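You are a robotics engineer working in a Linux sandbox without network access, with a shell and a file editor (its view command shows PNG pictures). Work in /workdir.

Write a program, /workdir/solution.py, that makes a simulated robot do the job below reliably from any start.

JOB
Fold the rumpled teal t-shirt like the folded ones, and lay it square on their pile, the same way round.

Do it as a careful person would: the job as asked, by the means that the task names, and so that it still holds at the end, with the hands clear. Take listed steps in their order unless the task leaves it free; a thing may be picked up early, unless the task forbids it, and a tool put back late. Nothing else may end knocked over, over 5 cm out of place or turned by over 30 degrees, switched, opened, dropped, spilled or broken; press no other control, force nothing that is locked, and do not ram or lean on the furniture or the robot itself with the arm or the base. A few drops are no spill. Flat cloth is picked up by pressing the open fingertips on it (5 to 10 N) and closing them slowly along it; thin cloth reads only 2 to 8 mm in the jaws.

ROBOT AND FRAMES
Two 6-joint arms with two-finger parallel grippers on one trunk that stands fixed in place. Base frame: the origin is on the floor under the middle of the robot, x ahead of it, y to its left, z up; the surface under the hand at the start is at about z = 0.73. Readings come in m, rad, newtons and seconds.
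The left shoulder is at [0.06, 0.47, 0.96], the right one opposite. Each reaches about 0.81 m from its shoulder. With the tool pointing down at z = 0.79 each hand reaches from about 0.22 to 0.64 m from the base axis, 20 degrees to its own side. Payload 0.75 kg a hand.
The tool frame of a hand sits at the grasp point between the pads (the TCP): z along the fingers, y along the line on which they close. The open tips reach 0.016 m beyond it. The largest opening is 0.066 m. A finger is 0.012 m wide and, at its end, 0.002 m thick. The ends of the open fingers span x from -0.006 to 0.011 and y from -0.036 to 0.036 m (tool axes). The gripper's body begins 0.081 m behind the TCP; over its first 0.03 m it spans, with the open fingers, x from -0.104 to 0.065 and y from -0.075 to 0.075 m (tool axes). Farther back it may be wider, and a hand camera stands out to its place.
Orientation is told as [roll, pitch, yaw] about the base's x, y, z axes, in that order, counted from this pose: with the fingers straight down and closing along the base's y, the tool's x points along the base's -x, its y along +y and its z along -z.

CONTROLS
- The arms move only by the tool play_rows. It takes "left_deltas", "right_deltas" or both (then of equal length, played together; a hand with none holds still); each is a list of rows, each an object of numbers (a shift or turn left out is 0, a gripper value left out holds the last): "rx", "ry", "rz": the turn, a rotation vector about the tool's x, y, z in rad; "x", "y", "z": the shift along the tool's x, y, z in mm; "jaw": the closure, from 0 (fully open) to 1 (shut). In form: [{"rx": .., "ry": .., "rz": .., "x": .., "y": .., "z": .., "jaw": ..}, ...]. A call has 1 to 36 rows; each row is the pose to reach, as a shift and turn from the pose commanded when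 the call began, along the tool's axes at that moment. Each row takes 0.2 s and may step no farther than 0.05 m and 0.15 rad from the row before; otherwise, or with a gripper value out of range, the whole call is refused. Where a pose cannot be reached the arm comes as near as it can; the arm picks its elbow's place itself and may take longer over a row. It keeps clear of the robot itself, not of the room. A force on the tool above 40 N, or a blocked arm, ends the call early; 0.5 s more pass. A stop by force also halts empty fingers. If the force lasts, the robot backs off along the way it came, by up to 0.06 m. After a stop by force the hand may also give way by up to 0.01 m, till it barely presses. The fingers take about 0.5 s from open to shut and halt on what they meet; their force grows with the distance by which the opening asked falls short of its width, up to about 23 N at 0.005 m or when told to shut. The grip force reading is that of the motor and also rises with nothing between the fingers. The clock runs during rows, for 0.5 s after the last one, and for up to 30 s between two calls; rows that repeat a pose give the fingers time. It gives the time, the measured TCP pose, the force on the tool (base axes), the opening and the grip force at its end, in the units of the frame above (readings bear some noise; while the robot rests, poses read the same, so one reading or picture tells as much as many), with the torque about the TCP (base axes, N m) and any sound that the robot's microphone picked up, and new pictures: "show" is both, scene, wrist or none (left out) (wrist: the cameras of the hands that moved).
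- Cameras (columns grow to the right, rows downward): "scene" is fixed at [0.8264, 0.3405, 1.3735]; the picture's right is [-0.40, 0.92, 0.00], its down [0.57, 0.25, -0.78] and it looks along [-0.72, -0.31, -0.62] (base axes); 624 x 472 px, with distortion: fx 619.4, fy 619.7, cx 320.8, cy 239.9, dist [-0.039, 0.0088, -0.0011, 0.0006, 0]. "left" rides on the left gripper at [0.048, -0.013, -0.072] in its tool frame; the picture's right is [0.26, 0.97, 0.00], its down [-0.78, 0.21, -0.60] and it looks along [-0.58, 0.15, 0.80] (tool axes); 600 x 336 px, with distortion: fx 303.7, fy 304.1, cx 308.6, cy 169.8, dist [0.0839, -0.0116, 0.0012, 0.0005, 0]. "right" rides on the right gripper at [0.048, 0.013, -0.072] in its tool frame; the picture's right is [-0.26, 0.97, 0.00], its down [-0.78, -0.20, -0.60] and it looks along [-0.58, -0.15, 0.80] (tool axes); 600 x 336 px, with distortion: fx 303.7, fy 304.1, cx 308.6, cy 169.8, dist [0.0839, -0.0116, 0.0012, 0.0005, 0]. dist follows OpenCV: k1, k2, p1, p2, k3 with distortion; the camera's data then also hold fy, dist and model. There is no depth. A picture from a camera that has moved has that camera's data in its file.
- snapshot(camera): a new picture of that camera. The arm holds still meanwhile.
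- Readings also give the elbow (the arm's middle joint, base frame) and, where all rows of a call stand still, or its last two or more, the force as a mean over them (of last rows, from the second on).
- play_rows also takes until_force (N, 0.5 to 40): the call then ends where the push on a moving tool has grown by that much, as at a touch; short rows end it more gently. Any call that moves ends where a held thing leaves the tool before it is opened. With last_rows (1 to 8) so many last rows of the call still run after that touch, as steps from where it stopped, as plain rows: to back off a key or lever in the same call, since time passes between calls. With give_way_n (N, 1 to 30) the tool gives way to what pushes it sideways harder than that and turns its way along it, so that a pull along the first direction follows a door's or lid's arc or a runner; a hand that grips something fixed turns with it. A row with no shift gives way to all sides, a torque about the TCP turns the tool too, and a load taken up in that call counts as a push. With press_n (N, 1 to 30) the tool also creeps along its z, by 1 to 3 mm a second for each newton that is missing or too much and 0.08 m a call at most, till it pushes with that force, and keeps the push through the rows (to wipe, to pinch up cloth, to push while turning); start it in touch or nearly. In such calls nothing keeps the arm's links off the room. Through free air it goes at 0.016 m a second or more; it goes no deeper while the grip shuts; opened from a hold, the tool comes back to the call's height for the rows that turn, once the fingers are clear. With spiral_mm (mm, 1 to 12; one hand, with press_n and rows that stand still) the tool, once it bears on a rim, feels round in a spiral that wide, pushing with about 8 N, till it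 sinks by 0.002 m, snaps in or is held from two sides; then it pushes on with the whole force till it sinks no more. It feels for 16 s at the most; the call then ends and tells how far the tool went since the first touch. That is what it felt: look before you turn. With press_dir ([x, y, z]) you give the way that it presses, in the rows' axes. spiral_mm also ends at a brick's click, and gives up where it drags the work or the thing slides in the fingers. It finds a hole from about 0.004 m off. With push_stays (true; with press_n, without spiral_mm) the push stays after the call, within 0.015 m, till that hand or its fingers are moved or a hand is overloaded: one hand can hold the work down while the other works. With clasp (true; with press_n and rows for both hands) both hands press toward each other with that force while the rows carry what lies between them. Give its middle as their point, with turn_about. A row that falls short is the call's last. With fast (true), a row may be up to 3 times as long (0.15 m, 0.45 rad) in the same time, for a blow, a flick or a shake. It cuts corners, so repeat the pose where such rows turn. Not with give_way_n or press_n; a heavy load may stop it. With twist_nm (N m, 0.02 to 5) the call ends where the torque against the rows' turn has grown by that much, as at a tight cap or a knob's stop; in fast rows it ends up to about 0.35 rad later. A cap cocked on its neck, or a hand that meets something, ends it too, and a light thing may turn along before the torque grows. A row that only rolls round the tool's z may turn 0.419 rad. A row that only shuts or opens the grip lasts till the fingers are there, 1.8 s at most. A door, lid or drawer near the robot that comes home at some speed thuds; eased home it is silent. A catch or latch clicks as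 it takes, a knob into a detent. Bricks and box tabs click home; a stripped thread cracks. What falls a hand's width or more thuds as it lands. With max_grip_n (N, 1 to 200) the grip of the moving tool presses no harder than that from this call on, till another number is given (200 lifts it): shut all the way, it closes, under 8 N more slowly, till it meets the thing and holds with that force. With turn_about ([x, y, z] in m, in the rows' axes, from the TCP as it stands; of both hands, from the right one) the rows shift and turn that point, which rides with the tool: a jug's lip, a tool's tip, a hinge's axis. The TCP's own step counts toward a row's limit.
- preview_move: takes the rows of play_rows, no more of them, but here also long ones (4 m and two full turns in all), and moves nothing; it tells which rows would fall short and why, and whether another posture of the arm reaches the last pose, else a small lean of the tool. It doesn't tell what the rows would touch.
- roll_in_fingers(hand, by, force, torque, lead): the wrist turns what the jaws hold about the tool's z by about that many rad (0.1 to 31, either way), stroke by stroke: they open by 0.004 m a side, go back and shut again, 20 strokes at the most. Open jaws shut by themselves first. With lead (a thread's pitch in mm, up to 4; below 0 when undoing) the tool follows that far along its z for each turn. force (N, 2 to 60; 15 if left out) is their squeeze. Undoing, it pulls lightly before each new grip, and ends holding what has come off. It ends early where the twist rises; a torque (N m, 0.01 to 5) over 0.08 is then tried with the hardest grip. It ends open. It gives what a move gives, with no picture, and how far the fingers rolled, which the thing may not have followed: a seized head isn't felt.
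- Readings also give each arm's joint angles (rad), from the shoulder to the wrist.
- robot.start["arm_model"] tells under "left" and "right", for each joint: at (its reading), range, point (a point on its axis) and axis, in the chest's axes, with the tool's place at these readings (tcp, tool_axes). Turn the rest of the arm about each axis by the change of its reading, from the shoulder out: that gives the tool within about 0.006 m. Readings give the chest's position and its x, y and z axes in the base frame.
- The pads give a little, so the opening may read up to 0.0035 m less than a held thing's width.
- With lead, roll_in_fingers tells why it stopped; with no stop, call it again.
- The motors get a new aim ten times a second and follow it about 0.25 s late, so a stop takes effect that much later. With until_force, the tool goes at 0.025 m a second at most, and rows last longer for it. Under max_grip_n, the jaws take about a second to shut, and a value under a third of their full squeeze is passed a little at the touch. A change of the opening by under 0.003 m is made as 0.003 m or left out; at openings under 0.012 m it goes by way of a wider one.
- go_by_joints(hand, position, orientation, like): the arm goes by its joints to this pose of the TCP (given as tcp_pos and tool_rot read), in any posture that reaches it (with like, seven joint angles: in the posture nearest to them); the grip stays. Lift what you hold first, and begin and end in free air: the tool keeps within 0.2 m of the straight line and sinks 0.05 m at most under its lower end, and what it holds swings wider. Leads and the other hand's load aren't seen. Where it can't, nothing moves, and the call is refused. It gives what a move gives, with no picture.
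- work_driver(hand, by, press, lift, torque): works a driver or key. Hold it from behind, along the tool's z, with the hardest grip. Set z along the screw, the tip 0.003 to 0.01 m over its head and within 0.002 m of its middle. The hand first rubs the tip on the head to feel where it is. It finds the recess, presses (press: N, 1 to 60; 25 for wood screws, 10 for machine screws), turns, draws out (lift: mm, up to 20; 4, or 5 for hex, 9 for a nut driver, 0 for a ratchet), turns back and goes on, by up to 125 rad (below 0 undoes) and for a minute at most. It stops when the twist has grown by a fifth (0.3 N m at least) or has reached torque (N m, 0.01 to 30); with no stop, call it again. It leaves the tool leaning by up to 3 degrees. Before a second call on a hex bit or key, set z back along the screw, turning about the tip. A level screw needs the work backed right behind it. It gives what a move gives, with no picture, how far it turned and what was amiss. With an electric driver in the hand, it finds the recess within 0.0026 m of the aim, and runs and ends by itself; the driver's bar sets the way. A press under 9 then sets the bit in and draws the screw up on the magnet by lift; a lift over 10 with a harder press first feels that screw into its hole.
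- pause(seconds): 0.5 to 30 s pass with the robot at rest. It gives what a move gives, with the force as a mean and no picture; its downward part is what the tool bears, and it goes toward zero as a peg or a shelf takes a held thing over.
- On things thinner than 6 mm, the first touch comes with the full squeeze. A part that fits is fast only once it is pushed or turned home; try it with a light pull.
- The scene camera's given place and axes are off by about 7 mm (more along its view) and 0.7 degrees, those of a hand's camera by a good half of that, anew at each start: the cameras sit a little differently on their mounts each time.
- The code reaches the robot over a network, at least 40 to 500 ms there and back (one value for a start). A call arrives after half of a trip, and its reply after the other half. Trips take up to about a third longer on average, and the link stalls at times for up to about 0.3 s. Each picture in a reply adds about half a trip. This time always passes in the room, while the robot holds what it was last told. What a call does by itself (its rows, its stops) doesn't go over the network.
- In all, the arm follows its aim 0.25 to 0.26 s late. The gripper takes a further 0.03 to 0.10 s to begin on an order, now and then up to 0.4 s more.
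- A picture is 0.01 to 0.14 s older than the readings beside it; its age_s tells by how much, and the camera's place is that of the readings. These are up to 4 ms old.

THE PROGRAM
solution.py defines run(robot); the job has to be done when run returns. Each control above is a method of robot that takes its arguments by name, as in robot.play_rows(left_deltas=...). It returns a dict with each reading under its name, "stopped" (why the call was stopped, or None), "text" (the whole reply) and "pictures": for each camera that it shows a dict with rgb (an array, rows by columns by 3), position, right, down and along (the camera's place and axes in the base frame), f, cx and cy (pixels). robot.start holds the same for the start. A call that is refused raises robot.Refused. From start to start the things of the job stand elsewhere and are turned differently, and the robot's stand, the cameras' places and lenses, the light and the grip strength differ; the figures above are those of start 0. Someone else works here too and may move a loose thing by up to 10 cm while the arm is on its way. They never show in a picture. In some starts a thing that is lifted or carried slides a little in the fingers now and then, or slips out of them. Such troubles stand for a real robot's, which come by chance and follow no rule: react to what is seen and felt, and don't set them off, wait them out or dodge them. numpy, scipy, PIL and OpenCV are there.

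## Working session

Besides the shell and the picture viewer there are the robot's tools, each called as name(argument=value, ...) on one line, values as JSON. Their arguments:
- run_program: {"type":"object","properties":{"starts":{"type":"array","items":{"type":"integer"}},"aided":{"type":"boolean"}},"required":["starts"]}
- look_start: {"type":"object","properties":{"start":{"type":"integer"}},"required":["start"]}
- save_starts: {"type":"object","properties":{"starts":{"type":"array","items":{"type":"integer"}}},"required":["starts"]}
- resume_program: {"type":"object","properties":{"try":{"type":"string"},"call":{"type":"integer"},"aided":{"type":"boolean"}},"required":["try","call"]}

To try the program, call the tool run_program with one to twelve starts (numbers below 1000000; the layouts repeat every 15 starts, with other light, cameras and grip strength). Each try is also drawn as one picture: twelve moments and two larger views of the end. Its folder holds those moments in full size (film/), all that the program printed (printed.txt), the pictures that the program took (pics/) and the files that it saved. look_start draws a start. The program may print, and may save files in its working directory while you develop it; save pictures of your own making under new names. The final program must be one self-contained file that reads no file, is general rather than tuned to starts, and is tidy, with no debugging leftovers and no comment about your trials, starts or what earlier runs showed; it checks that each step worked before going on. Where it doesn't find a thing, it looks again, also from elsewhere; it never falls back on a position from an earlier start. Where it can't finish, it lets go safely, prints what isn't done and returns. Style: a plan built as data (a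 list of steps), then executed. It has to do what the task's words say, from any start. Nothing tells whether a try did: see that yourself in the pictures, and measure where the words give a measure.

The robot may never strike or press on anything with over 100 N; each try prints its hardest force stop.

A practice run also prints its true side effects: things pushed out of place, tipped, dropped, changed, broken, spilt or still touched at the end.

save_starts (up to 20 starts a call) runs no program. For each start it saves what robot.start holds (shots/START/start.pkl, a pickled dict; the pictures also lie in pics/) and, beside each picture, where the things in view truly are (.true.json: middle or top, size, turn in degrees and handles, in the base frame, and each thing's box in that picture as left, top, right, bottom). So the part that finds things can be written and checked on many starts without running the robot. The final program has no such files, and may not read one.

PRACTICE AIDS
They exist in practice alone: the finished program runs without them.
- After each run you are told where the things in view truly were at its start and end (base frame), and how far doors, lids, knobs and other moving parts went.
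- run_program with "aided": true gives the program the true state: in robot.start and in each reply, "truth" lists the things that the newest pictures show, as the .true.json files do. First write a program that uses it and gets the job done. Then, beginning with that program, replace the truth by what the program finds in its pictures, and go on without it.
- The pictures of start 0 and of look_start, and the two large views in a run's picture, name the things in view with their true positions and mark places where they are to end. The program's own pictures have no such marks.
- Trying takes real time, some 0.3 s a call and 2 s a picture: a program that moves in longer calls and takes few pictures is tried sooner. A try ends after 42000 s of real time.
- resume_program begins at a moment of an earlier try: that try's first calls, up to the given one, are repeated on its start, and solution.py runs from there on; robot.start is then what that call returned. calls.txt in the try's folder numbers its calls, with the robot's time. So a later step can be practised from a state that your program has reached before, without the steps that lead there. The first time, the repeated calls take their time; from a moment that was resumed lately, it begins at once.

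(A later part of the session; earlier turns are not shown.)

```bash
cd /workdir; ls dev; cat dev/x7.py dev/y.py dev/mk.sh dev/wrap.py dev/sub.py dev/g3.py dev/v1.py dev/f0.py; ls runs | tail -30
```

```text
base0.py
base1.py
c1.py
c2.py
c3.py
cal0.py
cal1.py
cal2.py
chain.py
chain2.py
dry.py
e1.py
e2.py
e3.py
e4.py
e5.py
e6.py
e7.py
err_31.pkl
err_46.pkl
f0.py
f1.py
f10.py
f11.py
f12.py
f13.py
f14.py
f15.py
f16.py
f2.py
f3.py
f4.py
f5.py
f6.py
f7.py
f8.py
f9.py
fake.py
fake_truth.py
g1.py
g2.py
g3.py
mk.sh
sheet.py
sub.py
t1.py
t10.py
t2.py
t3.py
t4.py
t5.py
t6.py
t7.py
t8.py
t9.py
v1.py
v2.py
v3.py
v4.py
v5.py
v6.py
vis0.py
wrap.py
x1.py
x2.py
x3.py
x4.py
x5.py
x6.py
x7.py
x8.py
y.py
plain_run, plain_print = run, print
def instrument(robot):
    global PLAN, print
    def print(*a): note(*a)
    def wrap(name, before=None, after=None):
        inner = getattr(Job, name)
        def outer(job, *a, **k):
            old = robot.tag
            if before: before(job, *a, **k)
            try: return inner(job, *a, **k)
            finally:
                if after: after(job, *a, **k)
                robot.tag = old
        setattr(Job, name, outer)
    def tag(t): return lambda job, *a, **k: setattr(robot, 'tag', t)
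    def looked(job):
        if job.cloth is not None: note(f'  [{len(robot.log)-1}] {(time.time()-T0)/60:.0f}min', seen(job))
        save(job, robot)
        if time.time()-T0 > LIMIT*60: raise TimeoutError
    def made(job, r): robot.arms = job.arms; JOB.append(job); RESTORE and restore(job); SETUP(job)
    wrap('__init__', after=made); wrap('look', tag('look'), looked); wrap('survey', tag('survey'))
    wrap('measure_pile', tag('pile'), lambda job, near: job.pile and note('    pile', np.round(job.pile.middle, 3), round(np.degrees(np.angle(job.pile.collar))), rigid(robot)))
    wrap('perform', lambda job, move, *a, **k: note(f'    cost {move.cost:.1f}', np.round([move.holds[0].middle, move.holds[-1].middle], 2), np.degrees(np.angle([move.holds[0].line, move.holds[-1].line])).round()))
    wrap('pinch', after=lambda job, poses, o: note('    grip', [a.width for a in poses]))
    wrap('let_go', lambda job, arms, *a: note('    held', [a.width for a in arms]))
    wrap('pull_taut', after=lambda job, *a: note('    span', round(np.linalg.norm(np.subtract(*[a.goal.position + FINGERTIP * a.goal.axes[:, 2] for a in job.arms])), 3)))
    for step in PLAN: wrap(step.act.__name__, tag(step.act.__name__))
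    PLAN = [s._replace(act=getattr(Job, s.act.__name__), name=s.act.__name__) for s in PLAN]
LIMIT = 100; JOB = []; RESTORE = True; SETUP = lambda job: None
def run(robot):
    robot = Logged(robot); instrument(robot); vary()
    try: plain_run(robot)
    except TimeoutError: note('TIME')
    except Exception: note(traceback.format_exc()[-900:]); plain_print('CRASH')
    finally:
        save(JOB[0], robot); note(teal_truth(robot), rigid(robot))
    plain_print(' '.join(l.strip()[:12] for l in open('notes.txt') if l[0] not in ' {' or 'setback' in l))
def vary():
    global MOST_STEPS, FLATTEN, FLING
    MOST_STEPS = 14
    tail = [(0.04, 0.05), (0.0, 0.02)]
    V = {'old': ([(0.42, 0.46), (0.29, 0.35)] + tail, None), 'fast': (FLATTEN.way, FLING), 'mild': ([(0.24, 0.48), (0.39, 0.47), (0.39, 0.47), (0.34, 0.35)] + tail, (2, 2, 1, 9, 2))}
    Q = {105: ['fast', 'old'], 107: ['mild', 'old'], 111: ['old'], 113: ['old'], 115: ['fast', 'mild', 'old'], 116: ['mild', 'old']}[START]
    k = [s.name for s in PLAN].index('lay_flat'); inner = PLAN[k].act
    def act(job):
        global FLATTEN, FLING
        v = Q.pop(0) if len(Q) > 1 else Q[0]; note('    variant', v)
        FLATTEN, FLING = FLATTEN._replace(way=V[v][0]), V[v][1]; inner(job)
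    PLAN[k] = PLAN[k]._replace(act=act)
#!/bin/bash
cd /workdir; cat src/p*.py dev/wrap.py "${@/#/dev/}" > solution.py


# ==== development wrapper
import os, pickle, time, builtins
np.set_printoptions(precision=3, suppress=True, linewidth=160)
START = int(os.getcwd().split('start')[-1].split('_')[0]) if 'start' in os.getcwd() else 0
T0 = time.time()
def trace(*a):
    with open('trace.txt', 'a') as f: builtins.print(*a, file=f)
class Logged:
    def __init__(s, robot):
        s.r, s.start, s.Refused, s.log, s.tag, s.arms = robot, robot.start, robot.Refused, [dict(robot.start, tag='start')], '', ()
    def play_rows(s, **k):
        o = s.r.play_rows(**k); n = len(k.get('left_deltas') or k.get('right_deltas'))
        s.log.append(dict(o, tag=s.tag, goal={a.name: tuple(a.goal) for a in s.arms}))
        extra = [f'{k}:{v}' for k, v in o.items() if not any(k.endswith(e) for e in ('_tcp_pos','_tool_rot','_force',' force','_moment','_width',' angles','_elbow','z of','position','axes','truth','pictures','text','time_s','goal','tag')) and v is not None]
        trace(f"[{len(s.log)-1}] {s.tag} n={n} t={o.get('time_s')} real={time.time()-T0:.0f}", *[f"{a.name[0]}:{a.goal.position} e={(np.array(o[a.name+'_tcp_pos'])-a.command.position)*1000} F={o[a.name+'_ft_force']} w={o[a.name+'_gripper_width']}" for a in s.arms if a.name+'_deltas' in k], *extra, *[x for x in o.get('pictures') or {}])
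        return o
    def go_by_joints(s, **k):
        o = s.r.go_by_joints(**k); s.log.append(dict(o, tag=s.tag)); h = k['hand']
        trace(f"[{len(s.log)-1}] joints t={o.get('time_s')} e={(np.array(o[h+'_tcp_pos'])-k['position'])*1000}")
        return o
def save(job, robot):
    pickle.dump(robot.log, open('log.pkl', 'wb'))
    pickle.dump(dict(errors=[a.errors for a in job.arms], fingers=[a.fingers for a in job.arms], table=job.table, pile=job.pile and tuple(job.pile), home=job.home and tuple(job.home)), open('state.pkl', 'wb'))
import glob, traceback
def begin(robot):
    robot = Logged(robot); job = Job(robot); robot.arms = job.arms
    return robot, job
def restore(job):
    old = sorted(glob.glob(f'/workdir/runs/*_start{START}/state.pkl'))
    if not old: return False
    S = pickle.load(open(old[0], 'rb')); job.table = S['table']; job.pile = job.home = Folded(*S.get('home', S['pile']))
    for a, e, f in zip(job.arms, S['errors'], S['fingers']): a.errors, a.fingers = e, f; a.stay()
    return True
def seen(job):
    c, f, p = job.cloth, job.front, job.package
    s = f'A {c.area:.3f}' + ('' if c.whole else ' part') + (' hem' if job.hem is not None else '')
    if f: s += f' L {f.length:.3f} half {f.half_width(1):.3f} {f.half_width(-1):.3f} unev {f.unevenness(1):.3f} {f.unevenness(-1):.3f} emb {((c.emblem-f.neck)/f.way).imag:.3f}'
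    if p: s += f' pkg {p.width:.3f}x{p.length:.3f} out {beyond(p, c.outline).max():.3f}'
    if p and job.on_pile: s += f' off {np.round((p.middle-job.pile.middle)/job.pile.collar, 3)} {np.angle(p.collar/job.pile.collar):.2f}'
    return s
def note(*a):
    trace('##', *a)
    with open('notes.txt', 'a') as f: builtins.print(*a, file=f)
def rigid(robot):
    tr = {x['name']: x for o in robot.log for x in o.get('truth', [])}
    return ' '.join(f"{k.split()[-2 if 'shirt' in k else -1][0]}{tr[k]['centre'][:2]}{tr[k]['yaw']:.0f}" for k in ('linen board', 'folded orange t-shirt') if k in tr)
def teal_truth(robot):
    for o in robot.log[::-1]:
        for t in o.get('truth', []):
            if 'teal' in t['name']: return {k: t[k] for k in ('centre', 'corners', 'top_z', 'neck') if k in t}
def sub(path, pairs):
    s=open('/workdir/src/'+path).read()
    for a,b in pairs:
        assert s.count(a)==1,(path,a,s.count(a))
        s=s.replace(a,b)
    open('/workdir/src/'+path,'w').write(s)
# dry run of solution.py's run() from a logged call; pictures are stale
import sys,os,pickle,numpy as np
sys.path.insert(0,'/workdir/dev'); from dry import Fake
run,call=sys.argv[1],int(sys.argv[2])
d='/tmp/x_start'+run.split('start')[1]; os.makedirs(d,exist_ok=True); os.chdir(d); os.system('rm -f trace.txt notes.txt')
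g={}; exec(open('/workdir/solution.py').read(),g)
log=pickle.load(open(f'/workdir/runs/{run}/log.pkl','rb'))
f=Fake(g,log[call]); f.Refused=type('Refused',(Exception,),{})
g['Cloth'].has_moved=lambda s,v:False
# serve the logged pictures for the overviews
L=[i for i,o in enumerate(log) if o.get('tag')=='look' and o.get('pictures')]; V=g['Job'].views_from
def views_from(job,postures):
    out=V(job,postures)
    if postures is g['OVERVIEWS'] and len(L)>=3:
        out=[]
        for i in L[:3]:
            for a in job.arms: a.take_reading(log[i]); out.append(g['View'](a,log[i]['pictures'][a.name]))
        del L[:3]
        job.body.move(g['Way']({a:a.goal for a in job.arms}))
    return out
g['Job'].views_from=views_from
v=g['vary']
def vary(): v(); g['MOST_STEPS']=int(sys.argv[3])
g['vary']=vary
g['run'](f); print('bad',f.bad); os.system('cat notes.txt')
# mosaics of each look in some runs:  v1.py PREFIX [first look] [count]
exec(open('/workdir/dev/f0.py').read())
def looks(log):
    out=[]; 
    for i,o in enumerate(log):
        if o.get('tag')=='look' and o.get('pictures'):
            if out and all(log[k].get('tag')=='look' for k in range(out[-1][-1],i)): out[-1].append(i)
            else: out.append([i])
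    return out
if __name__=='__main__':
    T=[]; lo=int(sys.argv[2]) if len(sys.argv)>2 else 1; cnt=int(sys.argv[3]) if len(sys.argv)>3 else 4; N=int(sys.argv[4]) if len(sys.argv)>4 else 300
    cols=[]
    for r in [r for p in sys.argv[1].split(',') for r in runs(p)]:
        log,arms,views=load(r); L=looks(log)[lo:lo+cnt]; col=[]
        for idx in L:
            V=views(*idx); C=Cloth(V); t=Tile(V,C.middle,0.29,0.735,N,f"{r[14:].replace('start','')} [{idx[0]}]")
            h=C.hem(); F=C.front()
            if h is not None: t.dot(h[[0,-1]],(0,0,255),2)
            if F: t.dot([F.neck,F.place(0)],(255,0,0),2)
            col.append(t.im)
        cols.append(col+[np.zeros((N,N,3),np.uint8)]*(cnt-len(col)))
    sheet([c[k] for k in range(cnt) for c in cols],len(cols) if cnt>1 else 3)
import sys,pickle,time,glob,os
exec(''.join(open(f).read() for f in sorted(glob.glob('/workdir/src/p*.py'))))
np.set_printoptions(precision=3,suppress=True,linewidth=170)
MEAN=[np.mean([pickle.load(open(f,'rb'))[k] for f in glob.glob('/workdir/dev/err_*.pkl')],0)*(np.arange(17)<11) for k in (0,1)]
def runs(pre): return sorted(glob.glob('/workdir/runs/'+pre+'*'),key=lambda r:(r[:17],int(r.split('start')[1].split('_')[0])))
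def load(run):
    log=pickle.load(open(run+'/log.pkl','rb')); arms=[Arm('left',1),Arm('right',-1)]
    f=f"/workdir/dev/err_{run.split('start')[1].split('_')[0]}.pkl"; E=pickle.load(open(f,'rb')) if os.path.exists(f) else MEAN
    for a,e in zip(arms,E): a.errors=e.copy()
    if os.path.exists(run+'/state.pkl'):
        S=pickle.load(open(run+'/state.pkl','rb'))
        for a,e,f in zip(arms,S['errors'],S['fingers']): a.errors=e; a.fingers=f
    def views(*idx):
        out=[]
        for i in idx:
            o=log[i]
            for a in arms:
                if a.name in (o.get('pictures') or {}):
                    j=i
                    while a.name+'_tcp_pos' not in log[j]: j-=1
                    a.take_reading(log[j]); v=View(a,o['pictures'][a.name]); v.r,v.g,v.b=np.moveaxis(v.rgb,-1,0); out.append(v)
        return out
    return log,arms,views
class Tile:
    def __init__(s,views,c,half,z=0.735,n=500,label=''):
        for v in views: v.r,v.g,v.b=np.moveaxis(v.rgb,-1,0)
        s.g=Grid(c-half*(1+1j),c+half*(1+1j),2*half/n); s.n=n
        s.im=np.ascontiguousarray(np.stack(mosaic(views,s.g,z,'b','g','r')[:3],-1)[:n,:n][::-1,::-1].astype(np.uint8)); s.text(label)
    def text(s,t,row=0): cv2.putText(s.im,t,(5,18+18*row),0,0.55,(255,255,255),2)
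    def px(s,p): i=(p-s.g.low)/s.g.cell; return (int(round(s.n-1-i.imag)),int(round(s.n-1-i.real)))
    def dot(s,p,col=(0,0,255),r=3):
        for q in np.atleast_1d(p): cv2.circle(s.im,s.px(q),r,col,-1)
    def line(s,P,col=(0,0,255),closed=False): cv2.polylines(s.im,[np.array([s.px(p) for p in P])],closed,col,1)
def sheet(tiles,w=3,name='a'):
    t=[getattr(x,'im',x) for x in tiles]
    while len(t)%w: t.append(t[0]*0)
    cv2.imwrite(f'/workdir/viz/{name}.png',np.vstack([np.hstack(t[i:i+w]) for i in range(0,len(t),w)]))
def teal(o):
    t=[t for t in o.get('truth',[]) if 'teal' in t['name']]; return t[0] if t else None
def box(F): return F.middle+F.collar*(np.array([1,1,-1,-1])*F.length/2+1j*np.array([1,-1,-1,1])*F.width/2)
def state(run): return pickle.load(open(run+'/state.pkl','rb'))
015_start107
015_start109
015_start110
015_start111
015_start112
016_start105
016_start107
016_start108
016_start109
016_start112
016_start115
017_start113
018_start105
018_start107
018_start111
018_start113
018_start115
018_start116
019_start107
019_start110
019_start111
019_start113
019_start114
019_start115
020_start105
020_start107
020_start111
020_start113
020_start115
020_start116
```

View /workdir/start0/pics/000_scene.png

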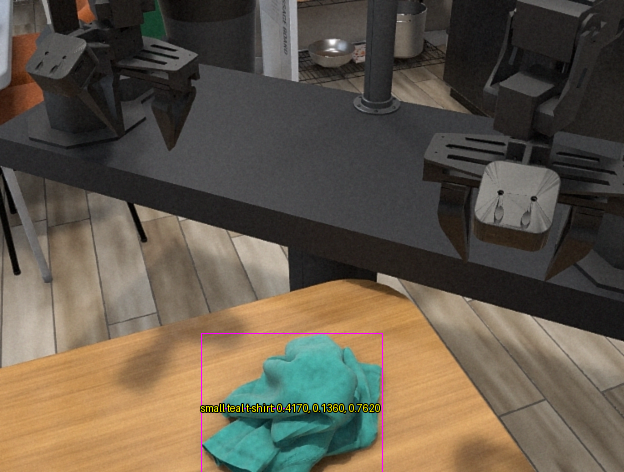

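```bash
cd /workdir; for s in 107 111 113 105; do echo == $s; cat runs/020_start$s/notes.txt | cut -c1-200; done; ls runs/020_start107; python dev/v1.py 020_start107,020_start111,020_start113,020_start105 2 4 330
```

```text
== 107
  [3] 0min A 0.028
shake_out
    cost 0.5 [0.32-0.02j 0.31-0.05j] [114.  96.]
    grip [0.0044, 0.0042]
    span 0.44
    held [0.0036, 0.004]
  [14] 15min A 0.083 hem
lay_flat
    variant mild
    cost 2.6 [0.51+0.01j 0.26-0.07j] [ 81. 102.]
    grip [0.0024, 0.002]
    held [0.0022, 0.0016]
  [23] 23min A 0.130 hem L 0.416 half 0.162 0.159 unev 0.010 0.064 emb 0.006
fold_side
    cost 4.6 [0.42+0.06j 0.32-0.05j] [16. 78.]
    grip [0.004, 0.0048]
    held [0.0036, 0.004]
  [32] 34min A 0.107 L 0.439 half 0.086 0.155 unev 0.003 0.085 emb 0.006
tuck_side
    cost 0.3 [0.47-0.1j 0.49-0.1j] [77. 77.]
    grip [0.0038, 0.004]
    held [0.0036, 0.004]
  [41] 40min A 0.076 L 0.439 half 0.111 0.073 unev 0.003 0.006 emb 0.019
halve
    cost 2.5 [0.41-0.08j 0.29+0.08j] [167.  90.]
    grip [0.0018, 0.0064]
    held [0.0018, 0.0042]
  [52] 52min A 0.047 pkg 0.258x0.212 out 0.018
string_out
    cost 1.4 [0.44+0.2j 0.64+0.2j] [ 90. 120.]
    grip [0.0052]
    held [0.0048]
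  [61] 59min A 0.066
    cost 0.7 [0.26-0.03j 0.63-0.37j] [90. 48.]
    grip [0.0028]
    held [0.0028]
  [70] 66min A 0.069
shake_out
    cost 0.3 [0.53-0.16j 0.29-0.02j] [114.  90.]
    grip [0.0036, 0.0042]
    span 0.5
    held [0.0036, 0.004]
  [81] 73min A 0.099
string_out
    cost 0.3 [0.3 -0.28j 0.63-0.37j] [90. 48.]
    grip [0.0044]
    held [0.004]
  [90] 78min A 0.041
    cost 0.3 [0.35-0.04j 0.63-0.37j] [90. 48.]
    grip [0.004]
    held [0.004]
  [99] 85min A 0.060
shake_out
    cost 0.5 [0.46-0.23j 0.31-0.08j] [139.  96.]
    grip [0.004, 0.0036]
    span 0.5
    held [0.0036, 0.0032]
  [110] 93min A 0.094
string_out
    cost 1.4 [0.28+0.17j 0.64+0.2j ] [ 90. 120.]
    grip [0.0032]
    held [0.0028]
  [119] 98min A 0.061
    cost 0.3 [0.33-0.14j 0.63-0.37j] [90. 48.]
    grip [0.0036]
    held [0.0032]
  [128] 103min A 0.064
TIME
{'centre': [0.436, -0.212, 0.739], 'corners': [[0.203, -0.155, 0.732], [0.628, -0.398, 0.734], [0.635, -0.371, 0.741], [0.34, -0.02, 0.749]], 'top_z': 0.773, 'neck': [0.432, -0.236, 0.761]} b[0.375, -
== 111
  [3] 0min A 0.027
shake_out
    cost 0.3 [0.4 +0.j   0.31-0.05j] [105.  96.]
    grip [0.0061, 0.0043]
    span 0.44
    held [0.0048, 0.0043]
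  [14] 14min A 0.091 hem
lay_flat
    variant old
    cost 3.0 [0.53-0.01j 0.26+0.03j] [97. 84.]
    grip [0.0022, 0.0022]
    held [0.0019, 0.0019]
  [23] 21min A 0.139 hem L 0.416 half 0.162 0.160 unev 0.071 0.076 emb -0.002
fold_side
    cost 12.3 [0.43-0.08j 0.32-0.07j] [174. 114.]
    grip [0.0032, 0.0061]
    held [0.0031, 0.0037]
  [32] 31min A 0.110 L 0.438 half 0.162 0.084 unev 0.078 0.001 emb 0.001
tuck_side
    cost 0.3 [0.47-0.01j 0.48-0.j  ] [116. 116.]
    grip [0.0041, 0.0037]
    held [0.0037, 0.0036]
  [41] 38min A 0.080 L 0.434 half 0.093 0.100 unev 0.003 0.004 emb 0.001
halve
    cost 8.8 [0.42-0.04j 0.4 +0.06j] [27. 72.]
    grip [0.0061, 0.0078]
    held [0.0051, 0.0048]
  [50] 44min A 0.045 pkg 0.223x0.221 out 0.007
string_out
    cost 2.7 [0.59+0.09j 0.61+0.19j] [ 90. 126.]
    grip [0.0078]
    held [0.007]
  [59] 50min A 0.039 pkg 0.272x0.178 out 0.016
    cost 0.3 [0.45-0.03j 0.61-0.39j] [90. 42.]
    grip [0.0041]
    held [0.0037]
  [68] 55min A 0.045
shake_out
    cost 0.7 [0.5 -0.25j 0.31-0.05j] [128.  96.]
    grip [0.0043, 0.0066]
    span 0.391
    held [0.0041, 0.0053]
  [79] 65min A 0.082
string_out
    cost 0.3 [0.33-0.27j 0.61-0.39j] [90. 42.]
    grip [0.0044]
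    held [0.0041]
  [88] 72min A 0.041
    cost 0.3 [0.43-0.15j 0.61-0.39j] [90. 42.]
    grip [0.0082]
    held [0.0066]
  [97] 78min A 0.041
shake_out
    cost 15.6 [0.46-0.31j 0.31-0.07j] [148.  96.]
    grip [0.0389, 0.0403]
  setback: a pinch came up empty
    held [0.0389, 0.0403]
  [106] 81min A 0.043
shake_out
    cost 9.6 [0.45-0.31j 0.31-0.05j] [145.  96.]
    grip [0.0054, 0.0043]
    span 0.5
    held [0.0049, 0.0037]
  [118] 89min A 0.072 hem
lay_flat
    variant old
    cost 3.8 [0.43+0.1j  0.24-0.04j] [119.  96.]
    grip [0.0019, 0.0024]
    held [0.0017, 0.0024]
  [127] 94min A 0.131
string_out
    cost 0.7 [0.26-0.18j 0.61-0.39j] [90. 42.]
    grip [0.0036]
    held [0.0034]
  [136] 99min A 0.063
    cost 0.3 [0.41-0.03j 0.61-0.39j] [90. 42.]
    grip [0.0037]
    held [0.0029]
  [145] 105min A 0.050
TIME
{'centre': [0.469, -0.245, 0.744], 'corners': [[0.329, -0.102, 0.739], [0.593, -0.401, 0.745], [0.627, -0.366, 0.737], [0.45, -0.07, 0.732]], 'top_z': 0.772, 'neck': [0.57, -0.304, 0.759]} b[0.386, -0
== 113
  [3] 0min A 0.027
shake_out
    cost 2.7 [0.35+0.19j 0.29+0.06j] [137.  90.]
    grip [0.0043, 0.0032]
    span 0.44
    held [0.004, 0.0032]
  [14] 15min A 0.087 hem
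lay_flat
    variant old
    cost 10.9 [0.49+0.08j 0.24+0.04j] [116.  84.]
    grip [0.0025, 0.0018]
    held [0.0022, 0.0018]
  [23] 23min A 0.135 hem L 0.431 half 0.159 0.160 unev 0.031 0.061 emb -0.003
fold_side
    cost 6.8 [0.41-0.05j 0.32+0.06j] [174. 102.]
    grip [0.0032, 0.004]
    held [0.0029, 0.0032]
  [32] 31min A 0.107 L 0.440 half 0.163 0.078 unev 0.083 0.001 emb 0.007
tuck_side
    cost 0.4 [0.47+0.11j 0.48+0.11j] [104. 104.]
    grip [0.0047, 0.0068]
    held [0.0043, 0.0032]
  [41] 38min A 0.076 L 0.438 half 0.079 0.101 unev 0.005 0.006 emb -0.007
halve
    cost 1.4 [0.42+0.08j 0.37+0.19j] [14. 60.]
    grip [0.0058, 0.0058]
    held [0.0054, 0.005]
  [50] 45min A 0.043 pkg 0.225x0.223 out 0.011
string_out
    cost 0.4 [0.45+0.02j 0.61+0.38j] [ 90. 138.]
    grip [0.0036]
    held [0.0032]
  [59] 51min A 0.044
    cost 0.4 [0.29+0.12j 0.61+0.38j] [ 90. 138.]
    grip [0.0036]
    held [0.0032]
  [78] 58min A 0.061
shake_out
    cost 0.5 [0.48+0.23j 0.29+0.06j] [54. 90.]
    grip [0.0025, 0.0036]
    span 0.5
    held [0.0025, 0.0032]
  [89] 67min A 0.104
string_out
    cost 0.5 [0.28+0.3j  0.61+0.38j] [ 90. 138.]
    grip [0.0065]
    held [0.0029]
  [98] 74min A 0.042
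    cost 0.4 [0.29+0.03j 0.61+0.38j] [ 90. 138.]
    grip [0.004]
    held [0.004]
  [107] 80min A 0.061
shake_out
    cost 0.5 [0.46+0.25j 0.31+0.09j] [47. 84.]
    grip [0.0032, 0.0065]
    span 0.5
    held [0.0029, 0.0061]
  [118] 87min A 0.056
string_out
    cost 0.4 [0.34+0.34j 0.61+0.38j] [ 90. 138.]
    grip [0.0029]
    held [0.0029]
  [127] 92min A 0.045
    cost 0.4 [0.36+0.01j 0.61+0.38j] [ 90. 138.]
    grip [0.004]
    held [0.0036]
  [146] 99min A 0.044
shake_out
    cost 0.6 [0.46+0.25j 0.31+0.06j] [42. 84.]
    grip [0.004, 0.004]
    span 0.5
    held [0.0036, 0.0036]
  [157] 107min A 0.060
TIME
{'centre': [0.327, -0.009, 0.739], 'corners': [[0.275, 0.216, 0.739], [0.278, -0.218, 0.744], [0.336, -0.206, 0.741], [0.347, 0.225, 0.738]], 'top_z': 0.772, 'neck': [0.328, -0.153, 0.732]} b[0.375, -
== 105
  [3] 0min A 0.028
shake_out
    cost 3.9 [0.41+0.13j 0.32+0.2j ] [146.  72.]
    grip [0.0043, 0.004]
    span 0.404
    held [0.0034, 0.0036]
  [24] 18min A 0.087 hem
lay_flat
    variant fast
    cost 5.3 [0.54+0.15j 0.29+0.17j] [71. 60.]
    grip [0.0025, 0.002]
    held [0.0023, 0.0018]
  [33] 24min A 0.138 hem L 0.439 half 0.157 0.156 unev 0.061 0.061 emb 0.000
fold_side
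    cost 5.8 [0.4 -0.j   0.34+0.11j] [149.  96.]
    grip [0.0065, 0.0032]
    held [0.0018, 0.0034]
  [42] 33min A 0.110 L 0.437 half 0.166 0.086 unev 0.073 0.006 emb 0.008
tuck_side
    cost 0.4 [0.5 +0.12j 0.52+0.12j] [97. 97.]
    grip [0.0032, 0.0058]
    held [0.0032, 0.005]
  [51] 39min A 0.078 L 0.438 half 0.091 0.093 unev 0.003 0.005 emb 0.010
halve
    cost 5.9 [0.44+0.1j  0.32+0.22j] [ 6. 84.]
    grip [0.0047, 0.0076]
    held [0.0041, 0.0063]
  [61] 47min A 0.045 pkg 0.232x0.214 out 0.009
string_out
    cost 0.4 [0.46+0.09j 0.29+0.01j] [ 90. 144.]
    grip [0.005]
    held [0.0043]
  [70] 53min A 0.034
    cost 0.4 [0.38+0.27j 0.56+0.43j] [ 90. 144.]
    grip [0.0049]
    held [0.0041]
  [81] 60min A 0.051
shake_out
    cost 3.4 [0.39+0.24j 0.34+0.17j] [48. 78.]
    grip [0.0391, 0.0403]
  setback: the hands cannot get at the shirt
    held [0.0391, 0.0403]
  [87] 61min A 0.051
shake_out
    cost 3.4 [0.39+0.24j 0.34+0.17j] [48. 78.]
    grip [0.0391, 0.04]
  setback: the hands cannot get at the shirt
    held [0.0391, 0.04]
  [93] 63min A 0.052
string_out
    cost 0.4 [0.51+0.38j 0.56+0.43j] [ 90. 144.]
    grip [0.0047]
    held [0.0045]
  [103] 69min A 0.043
    cost 0.4 [0.31+0.08j 0.29+0.01j] [ 90. 144.]
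    grip [0.005]
    held [0.0047]
  [112] 74min A 0.052
shake_out
    cost 2.2 [0.36+0.19j 0.34+0.17j] [69. 78.]
    grip [0.0036, 0.0034]
    span 0.5
    held [0.0034, 0.0007]
  [134] 84min A 0.058 part
fetch
    cost 2.1 [0.38+0.42j 0.29+0.06j] [-104. -104.]
    grip [0.002]
    held [0.002]
  [145] 87min A 0.072
shake_out
    cost 2.3 [0.39+0.25j 0.34+0.17j] [62. 78.]
    grip [0.0391, 0.0398]
  setback: the hands cannot get at the shirt
    held [0.0391, 0.0398]
  [151] 88min A 0.072
shake_out
    cost 2.0 [0.39+0.25j 0.32+0.19j] [62. 78.]
    grip [0.04, 0.0398]
  setback: the hands cannot get at the shirt
    held [0.04, 0.0398]
  [157] 89min A 0.072
string_out
    cost 0.4 [0.29+0.06j 0.29+0.01j] [ 90. 144.]
    grip [0.0034]
    held [0.0032]
  [166] 94min A 0.057
    cost 0.4 [0.57+0.32j 0.56+0.43j] [ 90. 144.]
    grip [0.0038]
    held [0.0038]
Not done: shake_out; lay_flat; fold_side; tuck_side; halve; draw_pile; stack; return_pile
{'centre': [0.407, 0.213, 0.744], 'corners': [[0.257, 0.101, 0.739], [0.335, -0.017, 0.742], [0.58, 0.353, 0.742], [0.516, 0.399, 0.743]], 'top_z': 0.773, 'neck': [0.331, 0.175, 0.731]} b[0.772, -0.23
calls.txt
film
film.png
log.pkl
notes.txt
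pics
printed.txt
solution.py
state.pkl
trace.txt
```

View /workdir/viz/a.png

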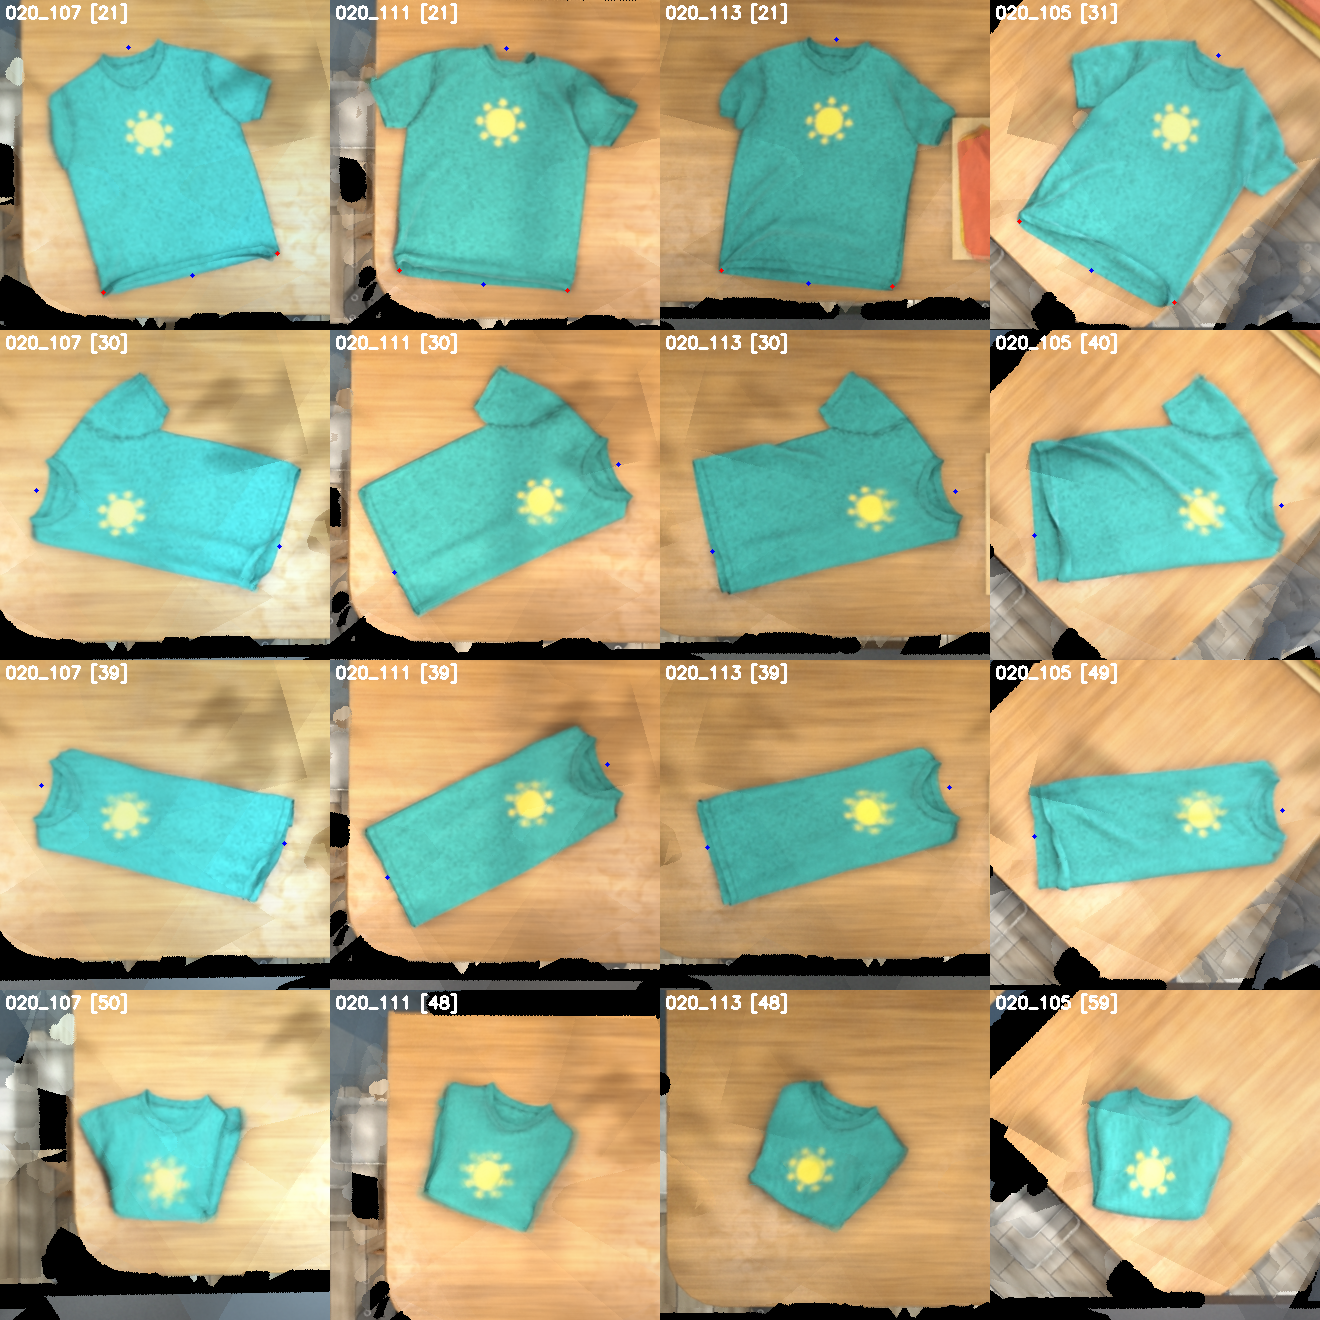

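```bash
cd /workdir; for s in 115 116; do echo == $s; cat runs/020_start$s/notes.txt | cut -c1-170 | head -70; done; echo; head -30 runs/017_start113/trace.txt | cut -c1-120; python dev/v1.py 020_start115,020_start116 1 8 250; python - <<'E'
import cv2,numpy as np
a=cv2.imread('/workdir/viz/a.png'); n=250
t=[a[i*n:(i+1)*n,j*n:(j+1)*n] for j in range(2) for i in range(8)]
cv2.imwrite('/workdir/viz/a.png',np.vstack([np.hstack(t[i:i+4]) for i in range(0,16,4)]))
E
```

```text
== 115
  [3] 0min A 0.028
shake_out
    cost 0.4 [0.42+0.09j 0.31-0.j  ] [100.  90.]
    grip [0.0037, 0.0043]
    span 0.44
    held [0.0031, 0.0041]
  [14] 14min A 0.091 hem
lay_flat
    variant fast
    cost 10.5 [0.54+0.01j 0.31+0.01j] [80. 96.]
    grip [0.0023, 0.0019]
    held [0.0023, 0.0018]
  [23] 21min A 0.138 hem L 0.436 half 0.158 0.159 unev 0.030 0.074 emb 0.004
fold_side
    cost 8.6 [0.47+0.13j 0.34-0.04j] [ 9. 84.]
    grip [0.0038, 0.0]
  setback: a pinch came up empty
    held [0.0038, 0.0]
  [32] 26min A 0.136 hem L 0.439 half 0.156 0.153 unev 0.034 0.084 emb 0.008
fold_side
    cost 11.2 [0.48+0.14j 0.34-0.04j] [ 6. 84.]
    grip [0.0043, 0.0]
  setback: a pinch came up empty
    held [0.0043, 0.0]
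  [41] 31min A 0.134 hem L 0.439 half 0.152 0.153 unev 0.032 0.084 emb 0.010
fold_side
    cost 14.4 [0.47+0.14j 0.34-0.04j] [ 6. 84.]
    grip [0.0044, 0.0]
  setback: a pinch came up empty
    held [0.0044, 0.0]
  [50] 36min A 0.133 hem L 0.440 half 0.151 0.154 unev 0.029 0.084 emb 0.008
fold_side
    cost 14.2 [0.46+0.15j 0.34-0.02j] [ 7. 78.]
    grip [0.005, 0.0]
  setback: a pinch came up empty
    held [0.005, 0.0]
  [60] 41min A 0.130 hem L 0.440 half 0.148 0.155 unev 0.017 0.088 emb 0.004
fold_side
    cost 14.2 [0.46+0.16j 0.34-0.02j] [ 9. 78.]
    grip [0.0066, 0.0]
  setback: a pinch came up empty
    held [0.0066, 0.0]
  [69] 47min A 0.131 hem L 0.440 half 0.149 0.155 unev 0.022 0.088 emb 0.004
fold_side
    cost 17.7 [0.46+0.17j 0.34-0.02j] [ 7. 78.]
    grip [0.0065, 0.0]
  setback: a pinch came up empty
    held [0.0065, 0.0]
  [78] 52min A 0.131 hem L 0.441 half 0.149 0.155 unev 0.020 0.089 emb 0.005
lay_flat
    variant mild
    cost 19.5 [0.28+0.07j 0.29-0.02j] [96. 90.]
    grip [0.0018, 0.0025]
    held [0.0017, 0.0022]
  [87] 58min A 0.139 hem L 0.439 half 0.162 0.162 unev 0.028 0.025 emb 0.004
fold_side
    cost 14.6 [0.49-0.11j 0.34+0.06j] [179.  90.]
    grip [0.0019, 0.003]
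    held [0.0017, 0.0028]
  [98] 67min A 0.108 L 0.433 half 0.149 0.107 unev 0.086 0.005 emb -0.009
tuck_side
    cost 0.1 [0.5 +0.05j 0.52+0.05j] [87. 87.]
    grip [0.0025, 0.0034]
    held [0.0023, 0.0032]
  [107] 72min A 0.080 L 0.442 half 0.067 0.122 unev 0.024 0.009 emb -0.011
fold_side
    cost 2.9 [0.37+0.06j 0.34+0.08j] [86. 96.]
    grip [0.0037, 0.0038]
    held [0.0035, 0.0036]
  [116] 77min A 0.113 L 0.439 half 0.167 0.104 unev 0.067 0.007 emb -0.010
== 116
  [3] 0min A 0.028
fetch
    cost 4.3 [0.57+0.08j 0.31-0.13j] [-141. -141.]
    grip [0.0024]
    held [0.0024]
  [12] 9min A 0.047
shake_out
    cost 0.3 [0.37+0.02j 0.31+0.06j] [68. 84.]
    grip [0.0046, 0.0048]
    span 0.44
    held [0.0041, 0.0043]
  [23] 22min A 0.099 hem
lay_flat
    variant mild
    cost 14.6 [0.56+0.j   0.29-0.02j] [80. 90.]
    grip [0.0031, 0.0024]
    held [0.0029, 0.0019]
  [32] 28min A 0.135 hem L 0.432 half 0.158 0.159 unev 0.033 0.073 emb -0.002
fold_side
    cost 17.8 [0.47-0.1j  0.34+0.09j] [-177.   90.]
    grip [0.0, 0.0029]
  setback: a pinch came up empty
    held [0.0, 0.0029]
  [41] 34min A 0.132 hem L 0.438 half 0.151 0.151 unev 0.052 0.068 emb -0.002
fold_side
    cost 18.1 [0.47-0.11j 0.34+0.08j] [-177.   96.]
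    grip [0.0, 0.0041]
  setback: a pinch came up empty
    held [0.0, 0.0041]
  [50] 40min A 0.131 hem L 0.436 half 0.149 0.148 unev 0.062 0.063 emb -0.004
fold_side
    cost 14.6 [0.47-0.12j 0.34+0.06j] [-177.   96.]
    grip [0.0, 0.0041]
  setback: a pinch came up empty
    held [0.0, 0.0041]
  [59] 46min A 0.130 hem L 0.437 half 0.152 0.148 unev 0.072 0.044 emb -0.000
fold_side
    cost 14.1 [0.46-0.13j 0.34+0.08j] [-179.   96.]
    grip [0.0, 0.0046]
  setback: a pinch came up empty
    held [0.0, 0.0046]
  [68] 52min A 0.130 hem L 0.438 half 0.150 0.147 unev 0.073 0.042 emb -0.004
fold_side
    cost 15.7 [0.47-0.13j 0.34+0.08j] [-178.   96.]
    grip [0.0, 0.0041]
  setback: a pinch came up empty
    held [0.0, 0.0041]
  [77] 57min A 0.132 hem L 0.440 half 0.150 0.148 unev 0.073 0.039 emb -0.004
fold_side
    cost 15.7 [0.48-0.14j 0.34+0.06j] [-179.   96.]
    grip [0.0024, 0.0043]
    held [0.0024, 0.0041]
  [86] 64min A 0.113 L 0.436 half 0.147 0.113 unev 0.083 0.002 emb -0.013
string_out
    cost 0.4 [0.51+0.26j 0.66+0.36j] [ 90. 132.]
    grip [0.0041]
    held [0.0038]
  [95] 71min A 0.046
    cost 0.5 [0.36+0.03j 0.66+0.36j] [ 90. 132.]
    grip [0.0036]
    held [0.0036]
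  [104] 77min A 0.055
shake_out
    cost 0.9 [0.53+0.22j 0.32+0.06j] [44. 84.]
    grip [0.0026, 0.0062]
    span 0.5
    held [0.0024, 0.0055]
  [115] 85min A 0.056
string_out
    cost 0.4 [0.37+0.21j 0.66+0.36j] [ 90. 132.]

[1] look n=7 t=211.0 real=18 l:[0.48 0.14 1.15] e=[-2.566 -4.033  1.343] F=[-17.3, 6.7, -9.9] w=0.0659 r:[ 0.48 -0.14  1
[2] look n=6 t=213.4 real=28 l:[0.4 0.3 1.2] e=[  5.833  -1.983 -10.842] F=[15.5, -2.7, 8.1] w=0.0659 r:[ 0.4 -0.3  1.2]
[3] look n=5 t=215.7 real=35 l:[0.28 0.29 1.2 ] e=[ 4.717 -0.688 -4.641] F=[11.2, -0.3, 7.0] w=0.0659 r:[ 0.28 -0.29  1.
[4] pull n=13 t=219.9 real=48 r:[ 0.365 -0.175  0.884] e=[0.118 0.777 7.229] F=[-9.8, -10.8, 0.7] w=0.0
[5] pull n=5 t=221.7 real=55 r:[ 0.366 -0.198  0.762] e=[5.913 9.709 9.296] F=[2.5, 3.3, 3.1] w=0.0 right
[6] pull n=2 t=223.2 real=62 r:[ 0.36  -0.215  0.745] e=[ 4.599 10.592  8.721] F=[6.3, 9.9, 11.0] w=0.0 right
[7] pull n=8 t=225.8 real=77 r:[ 0.366 -0.143  0.745] e=[10.412  0.66   9.29 ] F=[-9.6, -17.2, 11.7] w=0.0 right
[8] pull n=8 t=228.4 real=86 r:[ 0.375 -0.098  0.924] e=[1.469 6.212 3.   ] F=[4.7, 5.6, 5.0] w=0.0
[9] pile n=18 t=233.0 real=104 r:[ 0.336 -0.253  1.185] e=[ 0.186  6.887 -5.049] F=[8.3, 4.7, 8.8] w=0.0659 right
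[10] pile n=10 t=236.2 real=117 r:[ 0.436 -0.461  1.093] e=[-2.512  3.693  6.579] F=[-0.2, 2.0, 1.8] w=0.0659 right
[11] pile n=34 t=244.2 real=149 r:[ 0.176 -0.315  1.012] e=[-0.155  9.923 -2.137] F=[2.3, 9.3, -1.0] w=0.0659 right
[12] stack n=27 t=251.0 real=166 l:[0.427 0.144 0.889] e=[-2.713 -7.082  2.594] F=[-6.5, 3.9, 2.2] w=0.0511 r:[ 0.36  -0
[13] stack n=4 t=252.7 real=171 l:[0.427 0.144 0.784] e=[ -0.837 -11.652   7.988] F=[2.1, -1.5, 3.6] w=0.0511 r:[ 0.36  
[14] stack n=4 t=256.0 real=226 l:[0.428 0.156 0.741] e=[ -1.511 -13.177   9.006] F=[-4.2, 2.2, 8.5] w=0.0043 r:[ 0.353 
[15] stack n=18 t=260.5 real=311 l:[ 0.485 -0.139  1.04 ] e=[-2.305 -5.407 -2.266] F=[-8.9, 20.2, -0.6] w=0.0043 r:[ 0.4
[16] stack n=10 t=263.4 real=368 l:[ 0.276 -0.136  0.817] e=[ 2.312 -7.212  4.504] F=[-3.5, 8.8, 2.6] w=0.004 r:[ 0.273 
[17] stack n=6 t=266.9 real=437 l:[ 0.261 -0.136  0.957] e=[ -2.303  -5.164 -27.897] F=[-0.2, -0.1, -5.5] w=0.0299 r:[ 0
[18] final n=22 t=272.2 real=448 l:[0.48 0.14 1.15] e=[  5.734  -7.133 -21.057] F=[9.4, -3.5, 0.0] w=0.0641 r:[ 0.48 -0.
[19] final n=23 t=278.2 real=460 r:[ 0.353 -0.278  1.025] e=[ 4.632  7.756 -6.786] F=[10.2, 9.9, 1.1] w=0.0648 right
[20] final n=7 t=280.7 real=465 r:[ 0.38  -0.419  1.03 ] e=[ 0.757  7.018 -2.479] F=[13.7, 2.7, 4.3] w=0.0648 right
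[21] final n=25 t=286.9 real=477 r:[ 0.486 -0.216  1.012] e=[0.79  3.01  2.212] F=[-21.6, -7.1, -5.6] w=0.0648 right
```

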